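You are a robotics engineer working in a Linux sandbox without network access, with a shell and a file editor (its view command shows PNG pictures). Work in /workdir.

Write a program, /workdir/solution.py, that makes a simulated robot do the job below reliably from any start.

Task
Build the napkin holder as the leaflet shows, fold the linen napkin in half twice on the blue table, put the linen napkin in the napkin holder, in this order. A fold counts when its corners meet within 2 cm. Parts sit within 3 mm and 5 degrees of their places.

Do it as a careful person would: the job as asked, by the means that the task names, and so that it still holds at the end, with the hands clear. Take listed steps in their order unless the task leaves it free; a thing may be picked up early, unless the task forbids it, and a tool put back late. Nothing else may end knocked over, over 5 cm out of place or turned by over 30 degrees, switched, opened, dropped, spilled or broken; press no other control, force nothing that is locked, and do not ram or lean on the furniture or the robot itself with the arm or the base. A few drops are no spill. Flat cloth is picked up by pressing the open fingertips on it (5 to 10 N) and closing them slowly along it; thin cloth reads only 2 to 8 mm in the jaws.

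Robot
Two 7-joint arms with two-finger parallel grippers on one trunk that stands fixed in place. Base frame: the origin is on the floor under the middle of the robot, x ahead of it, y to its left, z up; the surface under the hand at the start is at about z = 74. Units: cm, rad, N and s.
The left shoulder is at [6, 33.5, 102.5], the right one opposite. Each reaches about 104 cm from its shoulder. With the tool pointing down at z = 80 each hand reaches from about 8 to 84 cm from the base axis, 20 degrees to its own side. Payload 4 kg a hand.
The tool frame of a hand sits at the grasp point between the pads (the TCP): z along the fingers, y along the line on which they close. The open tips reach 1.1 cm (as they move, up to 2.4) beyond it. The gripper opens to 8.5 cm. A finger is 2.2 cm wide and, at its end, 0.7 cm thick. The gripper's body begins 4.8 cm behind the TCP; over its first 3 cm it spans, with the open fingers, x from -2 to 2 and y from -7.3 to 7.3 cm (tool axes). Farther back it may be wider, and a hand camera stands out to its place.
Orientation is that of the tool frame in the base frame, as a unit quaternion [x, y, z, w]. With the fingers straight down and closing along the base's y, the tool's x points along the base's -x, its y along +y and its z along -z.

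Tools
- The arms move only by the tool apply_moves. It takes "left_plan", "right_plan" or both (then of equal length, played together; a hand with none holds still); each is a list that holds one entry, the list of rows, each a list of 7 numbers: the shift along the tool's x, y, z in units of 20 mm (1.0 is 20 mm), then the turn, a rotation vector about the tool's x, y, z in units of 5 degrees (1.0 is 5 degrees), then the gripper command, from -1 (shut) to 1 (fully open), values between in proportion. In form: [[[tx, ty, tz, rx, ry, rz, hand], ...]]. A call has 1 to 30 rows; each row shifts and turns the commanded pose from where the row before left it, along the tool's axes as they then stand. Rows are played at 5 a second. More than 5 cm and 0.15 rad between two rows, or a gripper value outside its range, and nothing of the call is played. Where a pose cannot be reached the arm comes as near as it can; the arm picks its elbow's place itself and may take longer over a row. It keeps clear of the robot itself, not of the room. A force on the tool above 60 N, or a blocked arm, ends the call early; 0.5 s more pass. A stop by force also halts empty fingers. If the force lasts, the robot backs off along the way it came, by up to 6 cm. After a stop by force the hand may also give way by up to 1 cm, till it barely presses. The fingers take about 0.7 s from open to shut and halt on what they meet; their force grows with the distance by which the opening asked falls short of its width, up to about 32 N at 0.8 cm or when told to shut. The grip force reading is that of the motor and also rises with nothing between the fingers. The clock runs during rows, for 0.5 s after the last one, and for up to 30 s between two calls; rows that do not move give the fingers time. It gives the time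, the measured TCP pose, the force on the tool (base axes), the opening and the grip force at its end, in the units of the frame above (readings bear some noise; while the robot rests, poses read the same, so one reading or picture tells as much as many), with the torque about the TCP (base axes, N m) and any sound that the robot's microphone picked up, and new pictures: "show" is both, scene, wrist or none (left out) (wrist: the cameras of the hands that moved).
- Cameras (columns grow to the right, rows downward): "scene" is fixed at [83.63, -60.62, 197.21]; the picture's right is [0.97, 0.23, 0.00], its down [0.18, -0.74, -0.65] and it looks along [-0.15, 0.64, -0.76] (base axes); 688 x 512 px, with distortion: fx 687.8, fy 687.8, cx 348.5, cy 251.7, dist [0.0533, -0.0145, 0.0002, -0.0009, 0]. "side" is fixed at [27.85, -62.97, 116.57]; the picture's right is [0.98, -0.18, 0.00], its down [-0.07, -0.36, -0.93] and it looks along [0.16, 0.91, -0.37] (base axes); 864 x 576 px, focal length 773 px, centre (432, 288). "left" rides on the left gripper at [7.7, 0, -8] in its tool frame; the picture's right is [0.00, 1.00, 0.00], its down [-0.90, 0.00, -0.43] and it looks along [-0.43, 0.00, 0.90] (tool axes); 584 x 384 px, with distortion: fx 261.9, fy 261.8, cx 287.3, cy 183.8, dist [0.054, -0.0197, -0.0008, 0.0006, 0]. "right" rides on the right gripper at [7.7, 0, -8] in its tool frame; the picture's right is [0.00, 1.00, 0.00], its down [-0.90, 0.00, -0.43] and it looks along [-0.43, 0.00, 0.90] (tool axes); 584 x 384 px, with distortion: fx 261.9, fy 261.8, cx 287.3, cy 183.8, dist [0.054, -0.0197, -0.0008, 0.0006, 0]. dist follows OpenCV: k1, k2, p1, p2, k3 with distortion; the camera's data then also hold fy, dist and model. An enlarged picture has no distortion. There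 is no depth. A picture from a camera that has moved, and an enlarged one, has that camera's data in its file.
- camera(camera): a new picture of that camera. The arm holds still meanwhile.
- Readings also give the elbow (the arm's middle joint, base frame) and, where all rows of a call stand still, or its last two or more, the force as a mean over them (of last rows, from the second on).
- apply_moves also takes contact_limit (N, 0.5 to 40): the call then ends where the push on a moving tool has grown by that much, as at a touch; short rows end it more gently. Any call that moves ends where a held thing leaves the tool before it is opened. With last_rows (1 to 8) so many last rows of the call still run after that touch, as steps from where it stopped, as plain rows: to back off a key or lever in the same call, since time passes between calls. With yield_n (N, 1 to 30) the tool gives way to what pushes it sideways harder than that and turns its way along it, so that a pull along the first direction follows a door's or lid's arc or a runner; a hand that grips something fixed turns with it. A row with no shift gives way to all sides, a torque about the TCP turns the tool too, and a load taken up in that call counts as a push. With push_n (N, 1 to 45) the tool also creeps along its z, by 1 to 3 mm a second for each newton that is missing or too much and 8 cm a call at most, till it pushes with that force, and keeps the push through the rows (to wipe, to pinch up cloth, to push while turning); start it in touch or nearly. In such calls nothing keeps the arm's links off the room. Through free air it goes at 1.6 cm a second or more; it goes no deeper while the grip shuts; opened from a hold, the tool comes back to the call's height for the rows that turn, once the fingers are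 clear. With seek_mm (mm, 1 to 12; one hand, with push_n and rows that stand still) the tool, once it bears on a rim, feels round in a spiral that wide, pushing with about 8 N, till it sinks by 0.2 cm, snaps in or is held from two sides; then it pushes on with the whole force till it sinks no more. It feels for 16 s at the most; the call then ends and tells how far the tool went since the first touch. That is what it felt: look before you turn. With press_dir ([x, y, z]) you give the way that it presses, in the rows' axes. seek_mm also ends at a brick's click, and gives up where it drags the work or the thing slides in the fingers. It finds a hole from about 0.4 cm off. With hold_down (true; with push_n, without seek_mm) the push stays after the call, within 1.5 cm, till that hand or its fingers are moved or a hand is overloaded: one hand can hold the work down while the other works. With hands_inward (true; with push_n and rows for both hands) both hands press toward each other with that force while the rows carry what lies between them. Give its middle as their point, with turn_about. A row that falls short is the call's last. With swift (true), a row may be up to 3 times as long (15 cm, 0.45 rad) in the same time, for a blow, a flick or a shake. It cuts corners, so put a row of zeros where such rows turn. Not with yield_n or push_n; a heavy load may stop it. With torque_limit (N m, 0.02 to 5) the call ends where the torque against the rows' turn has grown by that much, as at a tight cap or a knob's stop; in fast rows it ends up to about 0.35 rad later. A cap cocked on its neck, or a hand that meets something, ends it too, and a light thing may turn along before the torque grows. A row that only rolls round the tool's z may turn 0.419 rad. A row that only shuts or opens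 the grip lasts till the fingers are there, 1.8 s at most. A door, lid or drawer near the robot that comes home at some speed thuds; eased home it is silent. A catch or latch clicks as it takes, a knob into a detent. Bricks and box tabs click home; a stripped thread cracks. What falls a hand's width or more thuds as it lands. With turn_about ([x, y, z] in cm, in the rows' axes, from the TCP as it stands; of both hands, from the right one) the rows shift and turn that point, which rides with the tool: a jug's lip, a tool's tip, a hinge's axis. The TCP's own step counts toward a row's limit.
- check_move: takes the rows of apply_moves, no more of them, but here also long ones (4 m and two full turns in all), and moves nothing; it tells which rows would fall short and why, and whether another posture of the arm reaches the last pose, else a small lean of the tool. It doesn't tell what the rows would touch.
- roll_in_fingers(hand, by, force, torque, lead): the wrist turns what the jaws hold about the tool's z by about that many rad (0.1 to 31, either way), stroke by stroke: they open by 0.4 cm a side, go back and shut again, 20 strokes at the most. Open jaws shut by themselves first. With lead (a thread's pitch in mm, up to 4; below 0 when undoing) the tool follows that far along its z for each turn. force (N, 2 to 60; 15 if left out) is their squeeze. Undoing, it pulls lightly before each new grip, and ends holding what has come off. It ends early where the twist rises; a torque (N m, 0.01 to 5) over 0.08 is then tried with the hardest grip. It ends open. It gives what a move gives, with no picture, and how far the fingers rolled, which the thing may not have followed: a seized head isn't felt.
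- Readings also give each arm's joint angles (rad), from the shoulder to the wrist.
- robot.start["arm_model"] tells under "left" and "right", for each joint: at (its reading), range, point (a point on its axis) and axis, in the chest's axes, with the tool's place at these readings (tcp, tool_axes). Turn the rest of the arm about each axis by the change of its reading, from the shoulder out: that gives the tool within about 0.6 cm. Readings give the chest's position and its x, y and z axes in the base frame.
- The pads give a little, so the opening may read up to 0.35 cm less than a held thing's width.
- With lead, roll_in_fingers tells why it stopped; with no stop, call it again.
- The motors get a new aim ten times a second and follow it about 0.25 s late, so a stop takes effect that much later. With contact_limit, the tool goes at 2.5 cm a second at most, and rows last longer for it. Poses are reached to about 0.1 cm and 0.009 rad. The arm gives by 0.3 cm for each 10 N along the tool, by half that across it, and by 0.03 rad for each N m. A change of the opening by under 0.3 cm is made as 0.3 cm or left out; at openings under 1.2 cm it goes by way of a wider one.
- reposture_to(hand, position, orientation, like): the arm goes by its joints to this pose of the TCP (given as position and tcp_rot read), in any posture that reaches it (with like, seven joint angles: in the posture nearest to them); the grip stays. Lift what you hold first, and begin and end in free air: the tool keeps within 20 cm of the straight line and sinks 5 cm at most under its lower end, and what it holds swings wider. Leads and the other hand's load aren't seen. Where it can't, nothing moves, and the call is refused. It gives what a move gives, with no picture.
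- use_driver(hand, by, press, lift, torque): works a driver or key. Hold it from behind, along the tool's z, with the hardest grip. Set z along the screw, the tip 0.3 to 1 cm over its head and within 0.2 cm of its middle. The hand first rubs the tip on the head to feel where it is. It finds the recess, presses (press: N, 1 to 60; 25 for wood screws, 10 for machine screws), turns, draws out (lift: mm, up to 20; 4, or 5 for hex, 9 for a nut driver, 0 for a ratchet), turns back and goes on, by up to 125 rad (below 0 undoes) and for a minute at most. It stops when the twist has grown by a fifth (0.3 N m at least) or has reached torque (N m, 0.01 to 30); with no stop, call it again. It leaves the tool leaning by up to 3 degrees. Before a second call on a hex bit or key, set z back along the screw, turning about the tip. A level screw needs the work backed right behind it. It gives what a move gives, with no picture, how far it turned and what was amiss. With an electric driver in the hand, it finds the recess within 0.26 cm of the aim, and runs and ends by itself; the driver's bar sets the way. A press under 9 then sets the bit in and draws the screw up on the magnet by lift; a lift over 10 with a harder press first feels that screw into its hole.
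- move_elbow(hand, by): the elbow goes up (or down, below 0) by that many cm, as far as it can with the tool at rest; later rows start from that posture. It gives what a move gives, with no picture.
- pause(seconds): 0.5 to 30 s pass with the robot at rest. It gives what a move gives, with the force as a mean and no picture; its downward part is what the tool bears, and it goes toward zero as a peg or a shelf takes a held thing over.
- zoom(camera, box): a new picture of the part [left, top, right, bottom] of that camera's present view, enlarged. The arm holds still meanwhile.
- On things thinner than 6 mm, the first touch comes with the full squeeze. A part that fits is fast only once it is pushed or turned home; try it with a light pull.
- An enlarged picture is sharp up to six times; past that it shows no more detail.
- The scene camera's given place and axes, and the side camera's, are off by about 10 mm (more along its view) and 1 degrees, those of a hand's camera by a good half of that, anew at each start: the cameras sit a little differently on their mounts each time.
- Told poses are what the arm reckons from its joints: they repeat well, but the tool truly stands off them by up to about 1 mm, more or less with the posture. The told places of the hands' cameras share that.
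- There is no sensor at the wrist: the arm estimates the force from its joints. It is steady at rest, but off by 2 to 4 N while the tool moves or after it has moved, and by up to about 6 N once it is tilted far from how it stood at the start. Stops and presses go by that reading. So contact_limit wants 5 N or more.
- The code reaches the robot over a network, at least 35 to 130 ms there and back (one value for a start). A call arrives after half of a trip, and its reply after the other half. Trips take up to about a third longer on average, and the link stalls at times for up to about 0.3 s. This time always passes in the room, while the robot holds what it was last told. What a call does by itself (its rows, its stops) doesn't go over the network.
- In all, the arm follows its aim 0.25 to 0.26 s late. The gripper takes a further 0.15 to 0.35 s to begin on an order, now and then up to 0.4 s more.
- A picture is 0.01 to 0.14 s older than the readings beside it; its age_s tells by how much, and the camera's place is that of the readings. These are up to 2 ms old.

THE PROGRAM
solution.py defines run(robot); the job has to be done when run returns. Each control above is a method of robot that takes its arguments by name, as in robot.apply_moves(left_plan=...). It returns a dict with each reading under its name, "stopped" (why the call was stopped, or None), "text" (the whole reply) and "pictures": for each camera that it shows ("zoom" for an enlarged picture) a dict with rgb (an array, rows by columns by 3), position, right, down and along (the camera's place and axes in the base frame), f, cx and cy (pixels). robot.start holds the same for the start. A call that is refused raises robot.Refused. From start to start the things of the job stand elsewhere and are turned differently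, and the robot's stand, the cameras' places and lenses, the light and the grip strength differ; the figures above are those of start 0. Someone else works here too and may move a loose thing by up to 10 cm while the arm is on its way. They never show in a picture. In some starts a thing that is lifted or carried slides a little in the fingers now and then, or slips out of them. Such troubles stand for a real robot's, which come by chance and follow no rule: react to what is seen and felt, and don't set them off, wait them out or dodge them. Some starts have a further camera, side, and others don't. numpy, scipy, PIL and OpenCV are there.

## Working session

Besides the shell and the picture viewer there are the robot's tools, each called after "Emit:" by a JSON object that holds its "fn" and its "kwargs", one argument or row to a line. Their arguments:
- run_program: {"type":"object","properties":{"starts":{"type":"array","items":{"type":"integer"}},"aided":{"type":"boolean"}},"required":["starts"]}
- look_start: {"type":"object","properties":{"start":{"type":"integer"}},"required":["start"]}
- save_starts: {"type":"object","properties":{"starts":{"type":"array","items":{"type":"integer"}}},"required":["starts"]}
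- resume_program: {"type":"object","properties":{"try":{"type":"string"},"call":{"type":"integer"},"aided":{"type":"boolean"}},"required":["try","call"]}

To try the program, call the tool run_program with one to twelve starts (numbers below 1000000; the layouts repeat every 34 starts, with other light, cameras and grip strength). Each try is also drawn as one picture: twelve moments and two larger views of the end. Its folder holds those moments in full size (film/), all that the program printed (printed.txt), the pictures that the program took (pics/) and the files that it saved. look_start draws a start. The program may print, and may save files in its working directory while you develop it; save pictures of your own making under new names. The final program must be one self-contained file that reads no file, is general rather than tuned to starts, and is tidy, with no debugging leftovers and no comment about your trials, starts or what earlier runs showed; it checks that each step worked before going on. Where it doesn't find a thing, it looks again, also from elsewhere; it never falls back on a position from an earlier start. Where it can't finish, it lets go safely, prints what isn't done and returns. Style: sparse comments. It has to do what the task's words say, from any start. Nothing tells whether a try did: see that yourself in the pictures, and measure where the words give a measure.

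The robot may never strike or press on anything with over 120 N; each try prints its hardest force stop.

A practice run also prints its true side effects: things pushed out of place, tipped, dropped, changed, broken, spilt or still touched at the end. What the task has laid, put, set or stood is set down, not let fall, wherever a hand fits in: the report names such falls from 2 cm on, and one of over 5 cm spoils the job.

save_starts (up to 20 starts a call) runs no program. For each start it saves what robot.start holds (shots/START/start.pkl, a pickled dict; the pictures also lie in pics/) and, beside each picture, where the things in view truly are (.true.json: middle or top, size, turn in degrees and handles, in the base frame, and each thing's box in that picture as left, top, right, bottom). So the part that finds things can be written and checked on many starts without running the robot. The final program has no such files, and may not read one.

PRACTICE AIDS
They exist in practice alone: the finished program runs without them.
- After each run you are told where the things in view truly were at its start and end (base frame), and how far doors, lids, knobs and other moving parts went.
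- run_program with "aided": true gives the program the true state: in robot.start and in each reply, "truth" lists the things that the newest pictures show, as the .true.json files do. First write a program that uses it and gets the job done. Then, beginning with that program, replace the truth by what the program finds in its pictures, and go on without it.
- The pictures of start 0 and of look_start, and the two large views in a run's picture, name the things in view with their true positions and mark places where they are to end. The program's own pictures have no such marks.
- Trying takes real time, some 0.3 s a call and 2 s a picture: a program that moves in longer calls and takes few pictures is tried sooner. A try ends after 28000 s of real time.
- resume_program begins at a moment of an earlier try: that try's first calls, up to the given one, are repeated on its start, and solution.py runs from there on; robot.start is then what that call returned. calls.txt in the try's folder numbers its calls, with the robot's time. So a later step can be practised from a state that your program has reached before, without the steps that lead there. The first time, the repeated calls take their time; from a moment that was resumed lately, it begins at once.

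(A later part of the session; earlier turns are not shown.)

```bash
cd /workdir; for s in 0 15 16 19 20 23 25 28 3; do echo "== $s"; grep -E "variant|^F2|CYCLE|stop|F2 max|F1 near|pushed|lane|mishap|DONE" runs/047_start$s/log.txt | cut -c1-200; done
```

```text
== 0
variant 0 Fri Dec 25 17:40:57 2026
   STOP stopped in row 4 (left hand): it sank and bears again, or is held from two sides; the commanded pose is now the measured one
   STOP stopped in row 4 (left hand): it sank and bears again, or is held from two sides; the commanded pose is now the measured one
lane 24.5 34.5 Fri Dec 25 17:48:12 2026
[400s c212 v38] combed w 0.21 0.21 F1 near [-0.2  0.5  0. ] far [-0.2  0.3  0. ] z [74.1 74.1 74.1 74.1]
[408s c214 v39] hung w 0.21 0.21 F1 near [0.2 0.2 0.4] far [ 0.4  1.9 -0.3] z [79.9 79.5 80.3 80. ]
[423s c219 v40] seen area 0.512 M [53.8  33.84] a -0.00 size 36.35 18.53 hidden 0 F1 near [0.5 0.2 0. ] far [0.5 0.3 0. ] z [74.1 74.1 74.1 74.1]
F2 w8.5 F8 top 4.4 4.1 excess 0.6 0.5 wl [0.71]
[441s c226 v42] hung w 0.4 0.27 F2 max 3.7 x [ 0.  -0.2 -0.2  0.4] y [ 1.6  0.3 -1.5 -0.4] z [79.7 77.8 77.7 79.2] top 95.2
[455s c231 v43] seen area 0.267 M [47.48 33.91] a -0.04 size 18.83 19.94 hidden 0 F2 max 3.3 x [ 0.7 -0.9 -0.5  0.8] y [ 1.6  0.3 -1.5 -0.4] z [74.1 74.1 74.2 74.1] top 76.7
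CYCLE way [1. 0.] w6.4 i2.5 d3.2 t0 F8
[467s c237 v44] hung w 0.71 0.36 F2 max 2.8 x [ 0.1 -0.4 -0.2  0.7] y [ 1.  -0.  -0.9 -0. ] z [84.6 82.5 82.5 84. ] top 97.0
[480s c242 v45] seen area 0.253 M [49.49 35.41] a -0.16 size 17.88 19.36 hidden 0 F2 max 2.4 x [ 1.  -0.9 -0.7  0.5] y [ 1.  -0.1 -0.7 -0.3] z [74.1 74.4 74.3 74.2] top 77.0
CYCLE way [1. 0.] w6.4 i2.5 d3.2 t0.1 F8
[492s c248 v46] hung w 0.48 0.44 F2 max 2.7 x [-0.3 -0.7  0.   0.8] y [ 1.1  0.1 -0.5 -0.7] z [85.2 83.  83.1 84. ] top 97.3
[504s c253 v47] seen area 0.247 M [49.83 34.27] a -0.13 size 17.43 19.25 hidden 0 F2 max 2.5 x [ 1.1 -1.  -0.6  0.6] y [ 1.  -0.4 -0.3 -0.2] z [74.1 74.3 74.3 74.1] top 77.1
CYCLE way [1. 0.] w8.5 i3.5 d4.2 t0 F8
[517s c259 v48] hung w 0.48 0.61 F2 max 2.6 x [-0.5 -0.5  0.2  0.9] y [ 0.9 -0.5 -0.2 -0.2] z [86.7 84.5 84.9 86. ] top 98.0
[531s c264 v49] seen area 0.228 M [50.96 33.98] a -0.12 size 16.21 18.90 hidden 0 F2 max 2.4 x [ 0.8 -1.1 -0.4  0.7] y [ 0.7 -0.7  0.   0. ] z [74.1 74.2 74.3 74.1] top 77.0
CYCLE way [1. 0.] w6.4 i2.5 d0 t0.05 F8
[544s c270 v50] hung w 0.53 0.44 F2 max 4.2 x [-1.1 -2.   1.5  1.7] y [ 1.4 -0.2 -0.9 -0.2] z [86.3 83.9 84.  85.1] top 97.2
[557s c275 v51] seen area 0.220 M [50.15 33.89] a -0.09 size 15.85 19.04 hidden 0 F2 max 2.9 x [ 1.  -1.2 -0.6  0.7] y [ 0.7 -1.2  0.3  0.2] z [74.1 74.3 74.3 74.1] top 77.2
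CYCLE way [1. 0.] w6.4 i2.5 d3.2 t0 F18
[573s c281 v52] hung w 0.61 0.44 F2 max 3.0 x [-1.  -1.2  1.1  1.1] y [ 0.2 -0.4 -0.2  0.4] z [85.7 84.  84.4 85.7] top 96.9
[586s c286 v53] seen area 0.209 M [49.79 34.2 ] a -0.08 size 15.80 18.84 hidden 0 F2 max 3.3 x [ 0.5 -1.6 -0.2  1.2] y [ 0.1 -1.2  0.6  0.4] z [74.3 74.4 74.3 74.1] top 77.2
CYCLE way [1. 0.] w4.6 i1.6 d2.3 t0.1 F16
[599s c292 v54] hung w 0.63 0.4 F2 max 3.6 x [-0.5 -1.2  0.8  0.8] y [ 0.1 -0.9 -0.2  0.9] z [84.5 82.9 83.3 85.3] top 96.0
[613s c297 v55] seen area 0.209 M [49.   33.54] a -0.03 size 15.58 18.61 hidden 0 F2 max 3.1 x [ 0.4 -1.4 -0.3  1.3] y [ 0.4 -1.1  0.4  0.5] z [74.3 74.3 74.3 74.1] top 77.4
CYCLE way [1. 0.] w6.4 i2.5 d3.2 t0 F8
[626s c303 v56] hung w 1.01 0.4 F2 max 2.6 x [-0.2 -0.9  0.6  0.6] y [-0.1 -0.6 -0.1  0.8] z [86.3 84.5 84.4 86.1] top 96.6
[638s c308 v57] seen area 0.208 M [50.01 33.15] a -0.01 size 15.51 18.89 hidden 0 F2 max 2.2 x [ 0.9 -1.  -0.8  0.7] y [ 0.3 -0.9  0.3  0.3] z [74.3 74.2 74.4 74.1] top 77.5
CYCLE way [1. 0.] w6.4 i2.5 d3.2 t0.1 F8
[651s c314 v58] hung w 0.44 0.4 F2 max 2.3 x [-0.4 -0.6  0.1  0.8] y [ 0.  -1.   0.6  0.2] z [87.2 85.1 85.3 86.4] top 97.0
[664s c319 v59] seen area 0.213 M [49.75 34.02] a -0.09 size 16.05 18.98 hidden 0 F2 max 2.3 x [ 1.1 -0.9 -0.5  0.5] y [ 0.2 -1.   0.7  0. ] z [74.3 74.3 74.3 74.1] top 77.3
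CYCLE way [1. 0.] w8.5 i3.5 d4.2 t0 F8
[677s c325 v60] hung w 0.61 0.4 F2 max 4.4 x [-0.7 -1.5  0.8  1.4] y [ 1.  -0.5 -0.2 -0.1] z [91.2 88.9 87.2 88.6] top 98.2
[690s c330 v61] seen area 0.194 M [51.36 33.5 ] a -0.05 size 14.68 19.45 hidden 0 F2 max 2.9 x [ 1.6 -0.7 -1.1  0.1] y [ 0.2 -1.   0.4  0.2] z [75.3 74.5 74.4 74.2] top 77.7
CYCLE way [1. 0.] w6.4 i2.5 d0 t0.05 F8
[705s c336 v62] hung w 0.92 0.88 F2 max 3.7 x [-0.5 -1.1  0.7  1. ] y [ 0.4 -0.9  0.1  0.4] z [89.7 87.5 86.2 87.2] top 96.9
[718s c341 v63] seen area 0.197 M [50.12 34.66] a -0.07 size 15.07 18.91 hidden 0 F2 max 3.3 x [ 2.1 -0.3 -1.2 -0.7] y [ 0.2 -0.8  0.6 -0.1] z [74.4 74.3 74.3 74.1] top 77.0
CYCLE way [1. 0.] w6.4 i2.5 d3.2 t0 F18
[732s c347 v64] hung w 0.61 0.61 F2 max 5.2 x [-1.5 -0.5  0.4  1.7] y [ 1.1 -1.   0.4 -0.4] z [90.3 87.3 85.7 86.5] top 96.9
[745s c352 v65] seen area 0.193 M [50.59 33.71] a -0.07 size 14.83 19.03 hidden 0 F2 max 4.2 x [ 2.8 -0.5 -1.4 -0.8] y [ 0.5 -1.2  0.8 -0.1] z [74.1 74.3 74.2 74.1] top 77.3
CYCLE way [1. 0.] w4.6 i1.6 d2.3 t0.1 F16
[758s c358 v66] hung w 0.53 0.36 F2 max 8.0 x [-0.6 -1.2  0.9  1. ] y [ 0.9 -0.6  1.4 -1.6] z [89.3 86.2 85.1 81.9] top 96.1
[771s c363 v67] seen area 0.207 M [48.83 34.59] a -0.11 size 17.04 18.50 hidden 0 F2 max 11.1 x [ 4.4  0.8  0.1 -5.3] y [ 1.4  0.2  2.2 -3.9] z [74.1 74.2 74.2 74.3] top 77.5
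CYCLE way [1. 0.] w6.4 i2.5 d3.2 t0 F8
[784s c369 v68] hung w 0.48 0.67 F2 max 11.1 x [-0.1 -0.7  1.2 -0.5] y [ 2.  -0.3  1.1 -2.7] z [92.2 88.  86.4 82.1] top 97.7
[796s c374 v69] seen area 0.209 M [49.45 34.14] a -0.12 size 17.75 18.79 hidden 0 F2 max 12.9 x [ 4.9  1.   0.4 -6.2] y [ 1.8  0.5  2.5 -4.8] z [74.1 74.2 74.2 74.2] top 77.4
DONE Fri Dec 25 18:31:55 2026
== 15
variant 11 Fri Dec 25 17:42:42 2026
   STOP stopped in row 4 (left hand): it sank and bears again, or is held from two sides; the commanded pose is now the measured one
   STOP stopped in row 4 (left hand): it sank and bears again, or is held from two sides; the commanded pose is now the measured one
[245s c164 v27] pushed -7.5 [-2.26 -6.11  0.71] [3.  3.9 2.2]
lane 28.4 34.5 Fri Dec 25 17:49:18 2026
[401s c228 v41] combed w 0.2 0.2 F1 near [0.3 0.4 0.4] far [-0.2  0.4  0. ] z [74.5 74.1 74.1 74.1]
[408s c230 v42] hung w 0.2 0.2 F1 near [0.8 2.1 1. ] far [0.8 1.9 0.1] z [80.7 79.7 80.  80.1]
[423s c235 v43] seen area 0.511 M [54.71 37.67] a -0.00 size 36.24 18.39 hidden 0 F1 near [ 0.7 -0.2  0.4] far [0.6 0.4 0. ] z [74.5 74.1 74.1 74.1]
   STOP stopped in row 1 (left hand): the held thing left the tool; the commanded pose is now the measured one
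[569s c298 v58] seen area 0.391 M [54.37 38.49] a 0.04 size 28.44 19.08 hidden 0 F1 near [ 1.8 -0.2  0.2] far [-0.9  0.8  0. ] z [74.4 74.2 74.1 74.1]
F2 w8.5 F8 top 4.0 4.1 excess 0.4 0.6 wl [0.88, 0.68]
[597s c309 v60] hung w 0.68 0.52 F2 max 3.0 x [-0.9 -0.1  0.2  0.7] y [-0.6  0.  -0.3  0.8] z [85.  82.8 82.2 83.9] top 96.8
[611s c314 v61] seen area 0.219 M [49.94 42.56] a -0.05 size 15.57 19.74 hidden 0 F2 max 2.8 x [ 1.5 -0.7 -1.2  0.5] y [-0.1 -0.1 -0.5  0.6] z [74.5 74.3 74.1 74.1] top 77.1
CYCLE way [-0. -1.] w4.6 i1.6 d2.3 t0.1 F16
stop the hands did not reach the napkin
DONE Fri Dec 25 18:16:00 2026
== 16
variant 1 Fri Dec 25 17:40:58 2026
   STOP stopped in row 4 (left hand): it sank and bears again, or is held from two sides; the commanded pose is now the measured one
[245s c156 v27] pushed -7.5 [-0.68 -3.52  0.38] [-0.4  4.9 -0.6]
lane 22.6 29.4 Fri Dec 25 17:47:12 2026
[331s c202 v40] mishap the napkin was not carried as planned w 0.19 0.03
[498s c278 v53] combed w 0.19 0.13 F1 near [-0.8  0.6  0. ] far [-0.2  0.6  0. ] z [74.1 74.1 74.1 74.1]
[506s c280 v54] hung w 0.19 0.13 F1 near [0.5 3.1 0.2] far [ 0.6 -0.1  0.4] z [80.  79.8 79.9 80.3]
[520s c285 v55] seen area 0.518 M [49.04 31.84] a -0.02 size 36.92 18.61 hidden 0 F1 near [0.9 1.6 0. ] far [1.2 0.1 0. ] z [74.1 74.1 74.1 74.1]
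   STOP stopped in row 1 (left hand): the held thing left the tool; the commanded pose is now the measured one
[657s c352 v70] seen area 0.328 M [47.95 31.46] a 0.14 size 24.18 19.82 hidden 0 F1 near [1.  1.2 0. ] far [-0.7  0.5  0. ] z [74.1 74.1 74.1 74.1]
F2 w8.5 F8 top 3.9 3.6 excess 0.6 0.3 wl [0.77]
[674s c359 v72] hung w 0.67 0.45 F2 max 4.5 x [-0.3 -0.5  0.5  0.4] y [ 0.6 -1.5 -0.2  1.2] z [84.8 82.4 83.9 85.9] top 97.7
[689s c364 v73] seen area 0.222 M [46.22 36.28] a -0.00 size 16.35 19.35 hidden 0 F2 max 4.8 x [ 0.1 -1.9 -0.2  1.9] y [ 0.5 -1.6 -0.4  1.3] z [74.1 74.1 74.1 74.1] top 76.7
CYCLE way [-0. -1.] w6.4 i2.5 d3.2 t0 F8
stop the hands did not reach the napkin
DONE Fri Dec 25 18:20:07 2026
== 19
variant 8 Fri Dec 25 17:42:41 2026
   STOP stopped in row 4 (left hand): it sank and bears again, or is held from two sides; the commanded pose is now the measured one
[246s c157 v27] pushed -7.5 [-2.25 -6.1   0.71] [3.7 8.7 3.5]
lane 24.7 29.4 Fri Dec 25 17:49:31 2026
[420s c233 v42] combed w 0.21 0.21 F1 near [-0.2 -0.3  0.2] far [-0.4 -0.4  0.4] z [74.3 74.1 74.1 74.5]
[428s c235 v43] hung w 0.21 0.21 F1 near [-0.6  4.   0.1] far [-0.2  1.8 -0.2] z [80.3 80.2 80.2 80. ]
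[442s c240 v44] seen area 0.518 M [49.02 33.77] a 0.02 size 36.40 18.79 hidden 0 F1 near [-0.2  0.5  0.1] far [-0.2  0.4  0.2] z [74.2 74.1 74.1 74.3]
   STOP stopped in row 1 (left hand): the held thing left the tool; the commanded pose is now the measured one
[584s c303 v59] seen area 0.436 M [48.8  33.75] a 0.02 size 32.37 18.95 hidden 0 F1 near [1.6 1.  0.2] far [-0.9  0.6  0. ] z [74.4 74.2 74.1 74.1]
F2 w6.2 F18 top 2.9 2.1 excess 0.0 0.4 wl [0.36]
[604s c310 v61] hung w 0.36 0.4 F2 max 4.8 x [-1.6 -0.2  0.9  0.8] y [ 1.3 -0.1 -1.  -0.2] z [80.8 79.  77.4 79.3] top 95.2
[616s c315 v62] seen area 0.250 M [44.14 33.83] a 0.11 size 18.02 19.24 hidden 0 F2 max 3.3 x [ 1.2 -0.4 -1.2  0.4] y [ 1.2 -0.  -1.1 -0. ] z [74.4 74.3 74.4 74.1] top 76.9
CYCLE way [1. 0.] w6.4 i2.5 d3.2 t0 F18
[633s c321 v63] hung w 0.4 0.48 F2 max 3.7 x [-0.7  0.1  0.4  0.3] y [ 0.9  0.1 -0.7 -0.2] z [84.  82.  80.8 82.4] top 97.1
[646s c326 v64] seen area 0.235 M [44.1  33.92] a -0.15 size 17.50 18.96 hidden 0 F2 max 3.3 x [ 1.5 -0.6 -1.4  0.3] y [ 0.9 -0.1 -0.7 -0. ] z [74.5 74.4 74.4 74.1] top 77.9
CYCLE way [1. 0.] w4.6 i1.6 d2.3 t0.1 F16
[659s c332 v65] hung w 0.48 0.57 F2 max 5.0 x [-1.4  0.1  0.4  0.9] y [ 1.7 -0.1 -0.8 -0.8] z [84.  81.7 80.  81.4] top 96.7
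[672s c337 v66] seen area 0.245 M [43.69 34.26] a 0.03 size 17.64 19.77 hidden 0 F2 max 4.3 x [ 1.9 -0.1 -1.6 -0.2] y [ 1.4 -0.1 -1.  -0.4] z [74.2 74.3 74.5 74.1] top 77.9
CYCLE way [1. 0.] w6.4 i2.5 d3.2 t0 F8
[684s c343 v67] hung w 0.32 0.44 F2 max 5.1 x [ 0.1 -0.  -0.1  0.1] y [ 1.4 -0.1 -0.9 -0.4] z [86.6 83.7 82.  83.3] top 98.1
[696s c348 v68] seen area 0.238 M [44.43 34.01] a -0.10 size 17.64 19.88 hidden 0 F2 max 5.1 x [ 2.5 -0.2 -1.8 -0.4] y [ 1.6 -0.2 -1.1 -0.2] z [74.5 74.3 74.5 74.1] top 77.7
CYCLE way [1. 0.] w6.4 i2.5 d3.2 t0.1 F8
[709s c354 v69] hung w 0.4 0.48 F2 max 10.7 x [-0.4 -0.4 -0.7  1.3] y [ 3.1  0.7 -0.1 -3.7] z [85.4 82.1 80.4 77.3] top 97.4
[724s c359 v70] seen area 0.269 M [42.79 33.96] a 0.16 size 20.59 21.28 hidden 0 F2 max 10.0 x [ 3.8  0.8 -0.6 -3.9] y [ 3.1  0.6 -0.3 -3.4] z [74.3 74.1 74.4 74.2] top 77.6
CYCLE way [1. 0.] w8.5 i3.5 d4.2 t0 F8
[737s c365 v71] hung w 0.32 0.36 F2 max 11.3 x [-0.3 -0.2 -0.3  0.8] y [ 2.9  0.5 -0.2 -3. ] z [90.1 86.2 84.7 80.5] top 98.6
[749s c370 v72] seen area 0.248 M [44.82 34.38] a -0.10 size 19.56 22.22 hidden 0 F2 max 12.0 x [ 4.7  0.7 -0.6 -4.7] y [ 3.5  0.7 -0.4 -4. ] z [74.1 74.2 74.3 74.2] top 78.4
CYCLE way [1. 0.] w6.4 i2.5 d0 t0.05 F8
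[763s c376 v73] hung w 0.27 0.23 F2 max 13.0 x [ 0.   0.2 -0.2 -0.1] y [ 3.7  1.  -0.5 -4.2] z [88.3 84.5 82.  78. ] top 97.9
[776s c381 v74] seen area 0.263 M [43.07 35.57] a 0.16 size 20.10 22.02 hidden 0 F2 max 13.1 x [ 5.1  1.4 -1.3 -5. ] y [ 3.8  1.2 -0.6 -4.5] z [74.1 74.1 74.3 74.2] top 77.7
CYCLE way [1. 0.] w6.4 i2.5 d3.2 t0 F18
[789s c387 v75] hung w 0.23 0.36 F2 max 13.4 x [-0.8 -0.2 -0.2  1.2] y [ 1.9  0.1  0.6 -2.7] z [92.1 88.9 86.3 79.7] top 96.3
[802s c392 v76] seen area 0.231 M [44.62 34.48] a 0.12 size 17.17 22.00 hidden 0 F2 max 14.7 x [ 6.3  2.3 -1.2 -7.4] y [ 2.   1.   0.5 -3.4] z [74.2 74.1 74.2 74.1] top 78.6
DONE Fri Dec 25 18:34:57 2026
== 20
variant 10 Fri Dec 25 17:42:41 2026
   STOP stopped in row 4 (left hand): it sank and bears again, or is held from two sides; the commanded pose is now the measured one
   STOP stopped in row 4 (left hand): it sank and bears again, or is held from two sides; the commanded pose is now the measured one
   STOP stopped in row 4 (left hand): it sank and bears again, or is held from two sides; the commanded pose is now the measured one
   STOP stopped in row 4 (left hand): it sank and bears again, or is held from two sides; the commanded pose is now the measured one
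   STOP stopped in row 4 (left hand): it sank and bears again, or is held from two sides; the commanded pose is now the measured one
[269s c164 v27] pushed 0 [ 0.   -6.66 -0.17] [-1.4  8.4  4. ]
lane 19.7 34.5 Fri Dec 25 17:50:22 2026
[403s c230 v41] combed w 0.2 0.16 F1 near [-0.2  1.1  0. ] far [-0.2  0.9  0.1] z [74.2 74.2 74.1 74.2]
[410s c232 v42] hung w 0.2 0.16 F1 near [1.  1.3 0.1] far [1.  1.1 0.3] z [79.9 79.8 79.9 80.2]
[424s c237 v43] seen area 0.517 M [53.95 29.  ] a 0.00 size 36.60 18.60 hidden 0 F1 near [ 1.   0.6 -0.1] far [1.3 0.  0.2] z [74.1 74.2 74.1 74.3]
   STOP stopped in row 1 (left hand): the held thing left the tool; the commanded pose is now the measured one
[568s c304 v58] seen area 0.350 M [52.06 28.88] a 0.06 size 25.49 19.46 hidden 0 F1 near [ 1.3  0.6 -0.2] far [0.2 0.3 0.2] z [74.1 74.3 74.1 74.3]
F2 w8.5 F8 top 4.5 3.6 excess 0.8 0.3 wl [1.2, 1.2, 0.96, 1.12, 0.96]
[612s c327 v60] hung w 0.96 0.44 F2 max 4.0 x [-1.4  0.1  0.1  1.1] y [-1.8  0.5  0.4  0.9] z [86.  84.7 84.4 84.5] top 96.9
[626s c332 v61] seen area 0.215 M [50.86 29.44] a -0.07 size 15.93 18.93 hidden 0 F2 max 1.9 x [ 0.4 -1.2  0.2  0.6] y [-0.5 -0.1  0.1  0.6] z [74.4 74.3 74.2 74.1] top 76.6
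CYCLE way [1. 0.] w4.6 i1.6 d2.3 t0.1 F16
[642s c338 v62] hung w 0.48 0.44 F2 max 3.7 x [-0.6  0.5 -0.7  0.8] y [ 0.1 -1.2  0.3  0.7] z [82.6 79.4 82.6 81.8] top 96.2
[655s c343 v63] seen area 0.247 M [48.99 28.71] a -0.04 size 18.44 19.18 hidden 0 F2 max 4.1 x [-0.1 -1.9  1.3  0.7] y [ 0.1 -1.7  0.9  0.8] z [74.1 74.3 74.1 74.1] top 76.9
CYCLE way [1. 0.] w6.4 i2.5 d3.2 t0 F8
[667s c349 v64] hung w 0.6 0.28 F2 max 4.4 x [-0.5  1.6 -0.6 -0.3] y [ 0.8 -1.7 -0.2  1.2] z [83.  81.  83.9 83.7] top 96.2
[682s c354 v65] seen area 0.259 M [47.95 30.84] a -0.12 size 18.33 20.24 hidden 0 F2 max 4.7 x [-0.6 -2.2  1.4  1.4] y [-0.4 -1.3  0.1  1.7] z [74.1 74.2 74.3 74.1] top 76.6
CYCLE way [1. 0.] w6.4 i2.5 d3.2 t0.1 F8
[694s c360 v66] hung w 0.68 0.48 F2 max 4.3 x [-0.7  0.3 -0.9  1.3] y [-0.1 -1.1  0.1  1.2] z [84.6 82.3 86.  85.8] top 97.0
[707s c365 v67] seen area 0.252 M [48.53 29.49] a -0.10 size 17.33 20.61 hidden 0 F2 max 4.9 x [-0.4 -2.6  1.7  1.3] y [-0.5 -1.5  0.8  1.3] z [74.1 74.4 74.4 74.1] top 77.4
CYCLE way [1. 0.] w8.5 i3.5 d4.2 t0 F8
[720s c371 v68] hung w 0.36 0.72 F2 max 5.1 x [ 0.1  0.  -1.   0.8] y [-0.8 -1.1  0.5  1.4] z [88.6 85.8 90.5 88.6] top 98.9
[733s c376 v69] seen area 0.208 M [51.02 29.85] a -0.06 size 14.71 21.35 hidden 0 F2 max 5.2 x [ 0.1 -2.7  1.8  0.8] y [-0.5 -1.6  1.   1.1] z [74.2 74.3 74.3 74.1] top 78.4
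CYCLE way [1. 0.] w6.4 i2.5 d0 t0.05 F8
[746s c382 v70] hung w 0.32 0.44 F2 max 3.8 x [-0.8  0.9 -0.2 -0.1] y [-0.8 -0.9  0.2  1.4] z [91.6 88.2 91.1 89.4] top 98.0
[759s c387 v71] seen area 0.194 M [51.96 30.76] a -0.22 size 14.49 20.86 hidden 0 F2 max 4.4 x [ 1.5 -2.4  1.7 -0.9] y [-0.4 -0.9  0.6  0.8] z [74.3 74.3 74.3 74.1] top 78.2
CYCLE way [1. 0.] w6.4 i2.5 d3.2 t0 F18
[777s c393 v72] hung w 0.32 0.6 F2 max 3.9 x [-0.3  0.  -0.6  0.8] y [ 0.  -0.8  0.1  0.7] z [91.3 87.5 90.  87.8] top 97.3
[790s c398 v73] seen area 0.189 M [52.16 29.75] a -0.42 size 15.44 19.07 hidden 0 F2 max 4.2 x [ 1.8 -2.3  1.6 -1.2] y [ 0.  -0.9  0.4  0.5] z [74.2 74.5 74.1 74.1] top 78.8
CYCLE way [1. 0.] w4.6 i1.6 d2.3 t0.1 F16
[806s c404 v74] hung w 0.76 0.4 F2 max 4.0 x [-0.5 -0.5  0.2  0.6] y [-0.3 -1.   0.7  0.6] z [89.9 86.9 90.5 87.5] top 97.0
[818s c409 v75] seen area 0.183 M [51.47 30.57] a -0.33 size 14.59 19.02 hidden 0 F2 max 4.2 x [ 1.6 -2.1  1.9 -1.4] y [ 0.2 -0.8  0.5  0.1] z [74.2 74.3 74.2 74.1] top 78.0
DONE Fri Dec 25 18:33:20 2026
== 23
variant 3 Fri Dec 25 17:41:03 2026
   STOP stopped in row 4 (left hand): it sank and bears again, or is held from two sides; the commanded pose is now the measured one
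[240s c157 v27] pushed -7.5 [-1.56 -5.19  0.58] [0.7 6.1 1. ]
lane 23.1 33.9 Fri Dec 25 17:47:48 2026
[399s c225 v40] combed w 0.21 0.21 F1 near [-1.2 -1.3  0. ] far [-2.8 -1.7  0. ] z [74.1 74.1 74.1 74.1]
[406s c227 v41] hung w 0.21 0.21 F1 near [-1.2  2.   0.2] far [-0.9  2.2 -2.8] z [80.2 80.  81.7 78.9]
[420s c232 v42] seen area 0.522 M [54.48 32.89] a 0.01 size 36.40 19.06 hidden 0 F1 near [-1.2  0.5  0. ] far [-1.1  2.6  0. ] z [74.1 74.1 74.1 74.1]
F2 w8.5 F18 top 4.7 4.3 excess 1.1 1.4 wl [0.94, 0.24]
[448s c243 v44] hung w 0.24 0.28 F2 max 3.2 x [-0.6  0.1 -0.2  0.8] y [ 0.6 -0.3 -1.4  1.2] z [78.  77.7 77.9 79.5] top 95.2
[462s c248 v45] seen area 0.273 M [47.66 36.56] a 0.08 size 18.98 19.37 hidden 0 F2 max 3.7 x [-1.  -0.9 -0.1  1.9] y [ 0.2 -0.4 -1.5  1.7] z [74.2 74.1 74.1 74.1] top 76.1
CYCLE way [-0. -1.] w6.4 i2.5 d3.2 t0.1 F8
[475s c254 v46] hung w 0.28 0.24 F2 max 14.7 x [-5.7 -4.   1.9  7.9] y [-0.7 -1.5 -0.4  2.6] z [78.7 77.8 75.2 74.1] top 96.0
[492s c262 v48] seen area 0.310 M [44.96 34.98] a -0.04 size 21.42 23.13 hidden 46 F2 max 17.2 x [ 2.6  1.5  0.1 -4.1] y [-6.1 -4.5  0.8  9.7] z [74.3 74.1 75.1 73.7] top 76.4
DONE Fri Dec 25 18:04:02 2026
== 25
variant 2 Fri Dec 25 17:41:01 2026
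   STOP stopped in row 4 (left hand): it sank and bears again, or is held from two sides; the commanded pose is now the measured one
[254s c159 v27] pushed 0 [ 0.   -1.77 -0.02] [0.  7.4 3.3]
lane 24.4 34.5 Fri Dec 25 17:48:03 2026
[419s c227 v40] combed w 0.19 0.15 F1 near [0.  0.  0.1] far [0.  0.  0.1] z [74.2 74.1 74.1 74.2]
[426s c229 v41] hung w 0.19 0.15 F1 near [0.2 1.4 0.6] far [0.1 0.  0.7] z [79.7 79.1 79.7 80.4]
[440s c234 v42] seen area 0.506 M [54.44 33.73] a -0.01 size 36.23 18.47 hidden 0 F1 near [0.4 0.  0.1] far [ 0.3 -0.1  0. ] z [74.2 74.1 74.1 74.1]
   STOP stopped in row 1 (left hand): the held thing left the tool; the commanded pose is now the measured one
[593s c305 v57] seen area 0.396 M [54.77 33.03] a 0.04 size 29.74 21.01 hidden 0 F1 near [1.2 0.1 0.1] far [ 0.1 -0.1  0. ] z [74.2 74.1 74.1 74.1]
F2 w8.5 F8 top 3.8 4.5 excess 0.6 0.8 wl [0.99, 0.72]
[616s c316 v59] hung w 0.72 0.27 F2 max 2.0 x [ 0.1 -0.3 -0.   0.3] y [-0.5 -0.7  0.4  0.7] z [84.8 82.9 83.  83.7] top 96.8
[628s c321 v60] seen area 0.242 M [50.32 35.42] a -0.14 size 18.23 18.74 hidden 0 F2 max 3.0 x [ 1.6 -1.1 -0.6  0.2] y [ 0.  -1.2  0.4  0.8] z [74.4 74.4 74.2 74.1] top 76.9
CYCLE way [1. 0.] w6.4 i2.5 d3.2 t0.1 F8
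[640s c327 v61] hung w 0.72 0.23 F2 max 3.8 x [-0.9 -0.1  0.2  0.7] y [-0.5 -0.1  0.2  0.4] z [87.  83.6 83.4 83.8] top 96.8
[653s c332 v62] seen area 0.200 M [48.44 35.83] a -0.32 size 17.89 18.11 hidden 0 F2 max 3.5 x [ 2.4 -1.1 -1.  -0.4] y [-0.1  0.1 -0.2  0.3] z [74.4 74.5 74.1 74.1] top 78.0
CYCLE way [1. 0.] w8.5 i3.5 d4.2 t0 F8
[666s c338 v63] hung w 0.46 0.49 F2 max 7.2 x [-1.1 -0.9 -1.7  3.6] y [ 0.1 -0.2 -1.2  1.4] z [90.7 86.6 87.1 85.4] top 98.9
[679s c343 v64] seen area 0.205 M [51.1  33.39] a -0.16 size 15.65 19.21 hidden 0 F2 max 5.4 x [ 2.9 -1.1 -0.6 -1.4] y [ 0.2 -0.2 -2.7  2.6] z [74.2 74.4 74.1 74.4] top 78.1
CYCLE way [1. 0.] w6.4 i2.5 d0 t0.05 F8
[696s c349 v65] hung w 0.49 0.53 F2 max 7.9 x [-0.8 -0.  -0.1  0.9] y [-0.2 -0.2 -1.6  1.9] z [90.7 85.5 85.1 83.3] top 98.3
[708s c354 v66] seen area 0.211 M [50.13 34.21] a -0.10 size 15.18 20.16 hidden 0 F2 max 6.2 x [ 3.8 -0.8 -1.  -2.2] y [ 0.1 -0.1 -1.8  1.8] z [74.4 74.3 74.2 74.3] top 77.8
CYCLE way [1. 0.] w6.4 i2.5 d3.2 t0 F18
[726s c360 v67] hung w 0.49 0.46 F2 max 8.8 x [-0.8 -1.   0.7  1.2] y [-0.3 -0.8  0.1  1. ] z [90.5 84.6 83.7 82. ] top 97.1
[738s c365 v68] seen area 0.211 M [50.66 33.57] a 0.01 size 15.46 20.65 hidden 0 F2 max 6.9 x [ 4.2 -0.8 -0.9 -2.6] y [ 0.2 -0.6  0.1  0.4] z [75.1 74.4 74.3 74.1] top 77.6
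CYCLE way [1. 0.] w4.6 i1.6 d2.3 t0.1 F16
[752s c371 v69] hung w 0.46 0.42 F2 max 8.2 x [-0.9 -0.1 -0.1  1.2] y [-0.2  0.6 -0.3 -0.1] z [89.1 83.3 82.6 81.2] top 96.5
[765s c376 v70] seen area 0.218 M [50.4  34.37] a 0.16 size 15.83 19.83 hidden 0 F2 max 6.9 x [ 4.4 -0.9 -1.1 -2.3] y [ 0.8  0.4 -0.6 -0.6] z [75.3 74.2 74.2 74.1] top 77.9
CYCLE way [1. 0.] w6.4 i2.5 d3.2 t0 F8
[778s c382 v71] hung w 0.87 0.53 F2 max 8.5 x [-1.2  0.3  0.2  0.7] y [ 0.5  0.5 -0.6 -0.3] z [91.1 85.2 84.3 82.9] top 97.3
[790s c387 v72] seen area 0.219 M [50.67 34.16] a 0.07 size 16.26 19.69 hidden 0 F2 max 8.2 x [ 5.1 -0.8 -1.5 -2.8] y [ 1.4  0.3 -0.8 -0.9] z [74.5 74.2 74.2 74.1] top 77.0
DONE Fri Dec 25 18:33:58 2026
== 28
variant 4 Fri Dec 25 17:41:04 2026
   STOP stopped in row 4 (left hand): it sank and bears again, or is held from two sides; the commanded pose is now the measured one
   STOP stopped in row 4 (left hand): it sank and bears again, or is held from two sides; the commanded pose is now the measured one
[256s c160 v27] pushed 0 [ 0.   -2.04  0.05] [0.7 6.  3.5]
lane 19.7 34.5 Fri Dec 25 17:48:19 2026
   STOP stopped in row 2 (left hand): the held thing left the tool; the commanded pose is now the measured one
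[284s c172 v30] mishap the napkin was not carried as planned w 0.0 8.5
[428s c235 v43] combed w 0.21 0.21 F1 near [-0.1 -0.4  0. ] far [-0.3 -0.2  0.5] z [74.1 74.1 74.1 74.6]
[434s c237 v44] hung w 0.21 0.21 F1 near [-0.4  2.2  0.3] far [ 0.   2.2 -0.3] z [79.8 79.5 80.3 80. ]
[451s c242 v45] seen area 0.513 M [54.8  28.85] a 0.00 size 36.20 18.60 hidden 0 F1 near [-0.2  0.2  0. ] far [0.1 0.3 0.3] z [74.1 74.1 74.1 74.4]
   STOP stopped in row 4 (left hand): the held thing left the tool; the commanded pose is now the measured one
   STOP stopped in row 1 (left hand): the held thing left the tool; the commanded pose is now the measured one
[630s c333 v60] seen area 0.372 M [55.08 28.86] a -0.05 size 27.32 18.85 hidden 0 F1 near [1.7 1.3 0. ] far [-1.2  0.7  0. ] z [74.1 74.1 74.1 74.1]
F2 w8.5 F18 top 4.4 3.2 excess 0.1 0.4 wl [0.59]
   STOP stopped in row 4 (right hand): the held thing left the tool; the commanded pose is now the measured one
[662s c339 v61] mishap the napkin was not carried as planned w 0.56 1.57
DONE Fri Dec 25 18:20:12 2026
== 3
variant 5 Fri Dec 25 17:41:05 2026
   STOP stopped in row 4 (left hand): it sank and bears again, or is held from two sides; the commanded pose is now the measured one
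   STOP stopped in row 4 (left hand): it sank and bears again, or is held from two sides; the commanded pose is now the measured one
[229s c157 v27] pushed 7.5 [ 0.2  -1.94 -0.21] [-0.7  3.4  0.8]
[240s c163 v28] pushed 0 [ 0.   -3.54 -0.05] [-0.5  3.2  1.1]
lane 21.6 34.5 Fri Dec 25 17:47:39 2026
[413s c235 v42] combed w 0.2 0.2 F1 near [0.3 0.1 0.1] far [0.2 0.1 0. ] z [74.2 74.1 74.1 74.1]
[420s c237 v43] hung w 0.23 0.2 F1 near [0.4 1.7 1.1] far [0.2 0.3 0.7] z [80.2 79.1 79.7 80.4]
[434s c242 v44] seen area 0.560 M [54.91 29.36] a 0.00 size 36.67 21.49 hidden 147 F1 near [0.5 0.  0. ] far [ 0.2 -0.1  0. ] z [74.1 74.1 74.1 74.1]
[434s c242 v44] mishap F1 w 8.53 2.09
DONE Fri Dec 25 18:13:44 2026
```

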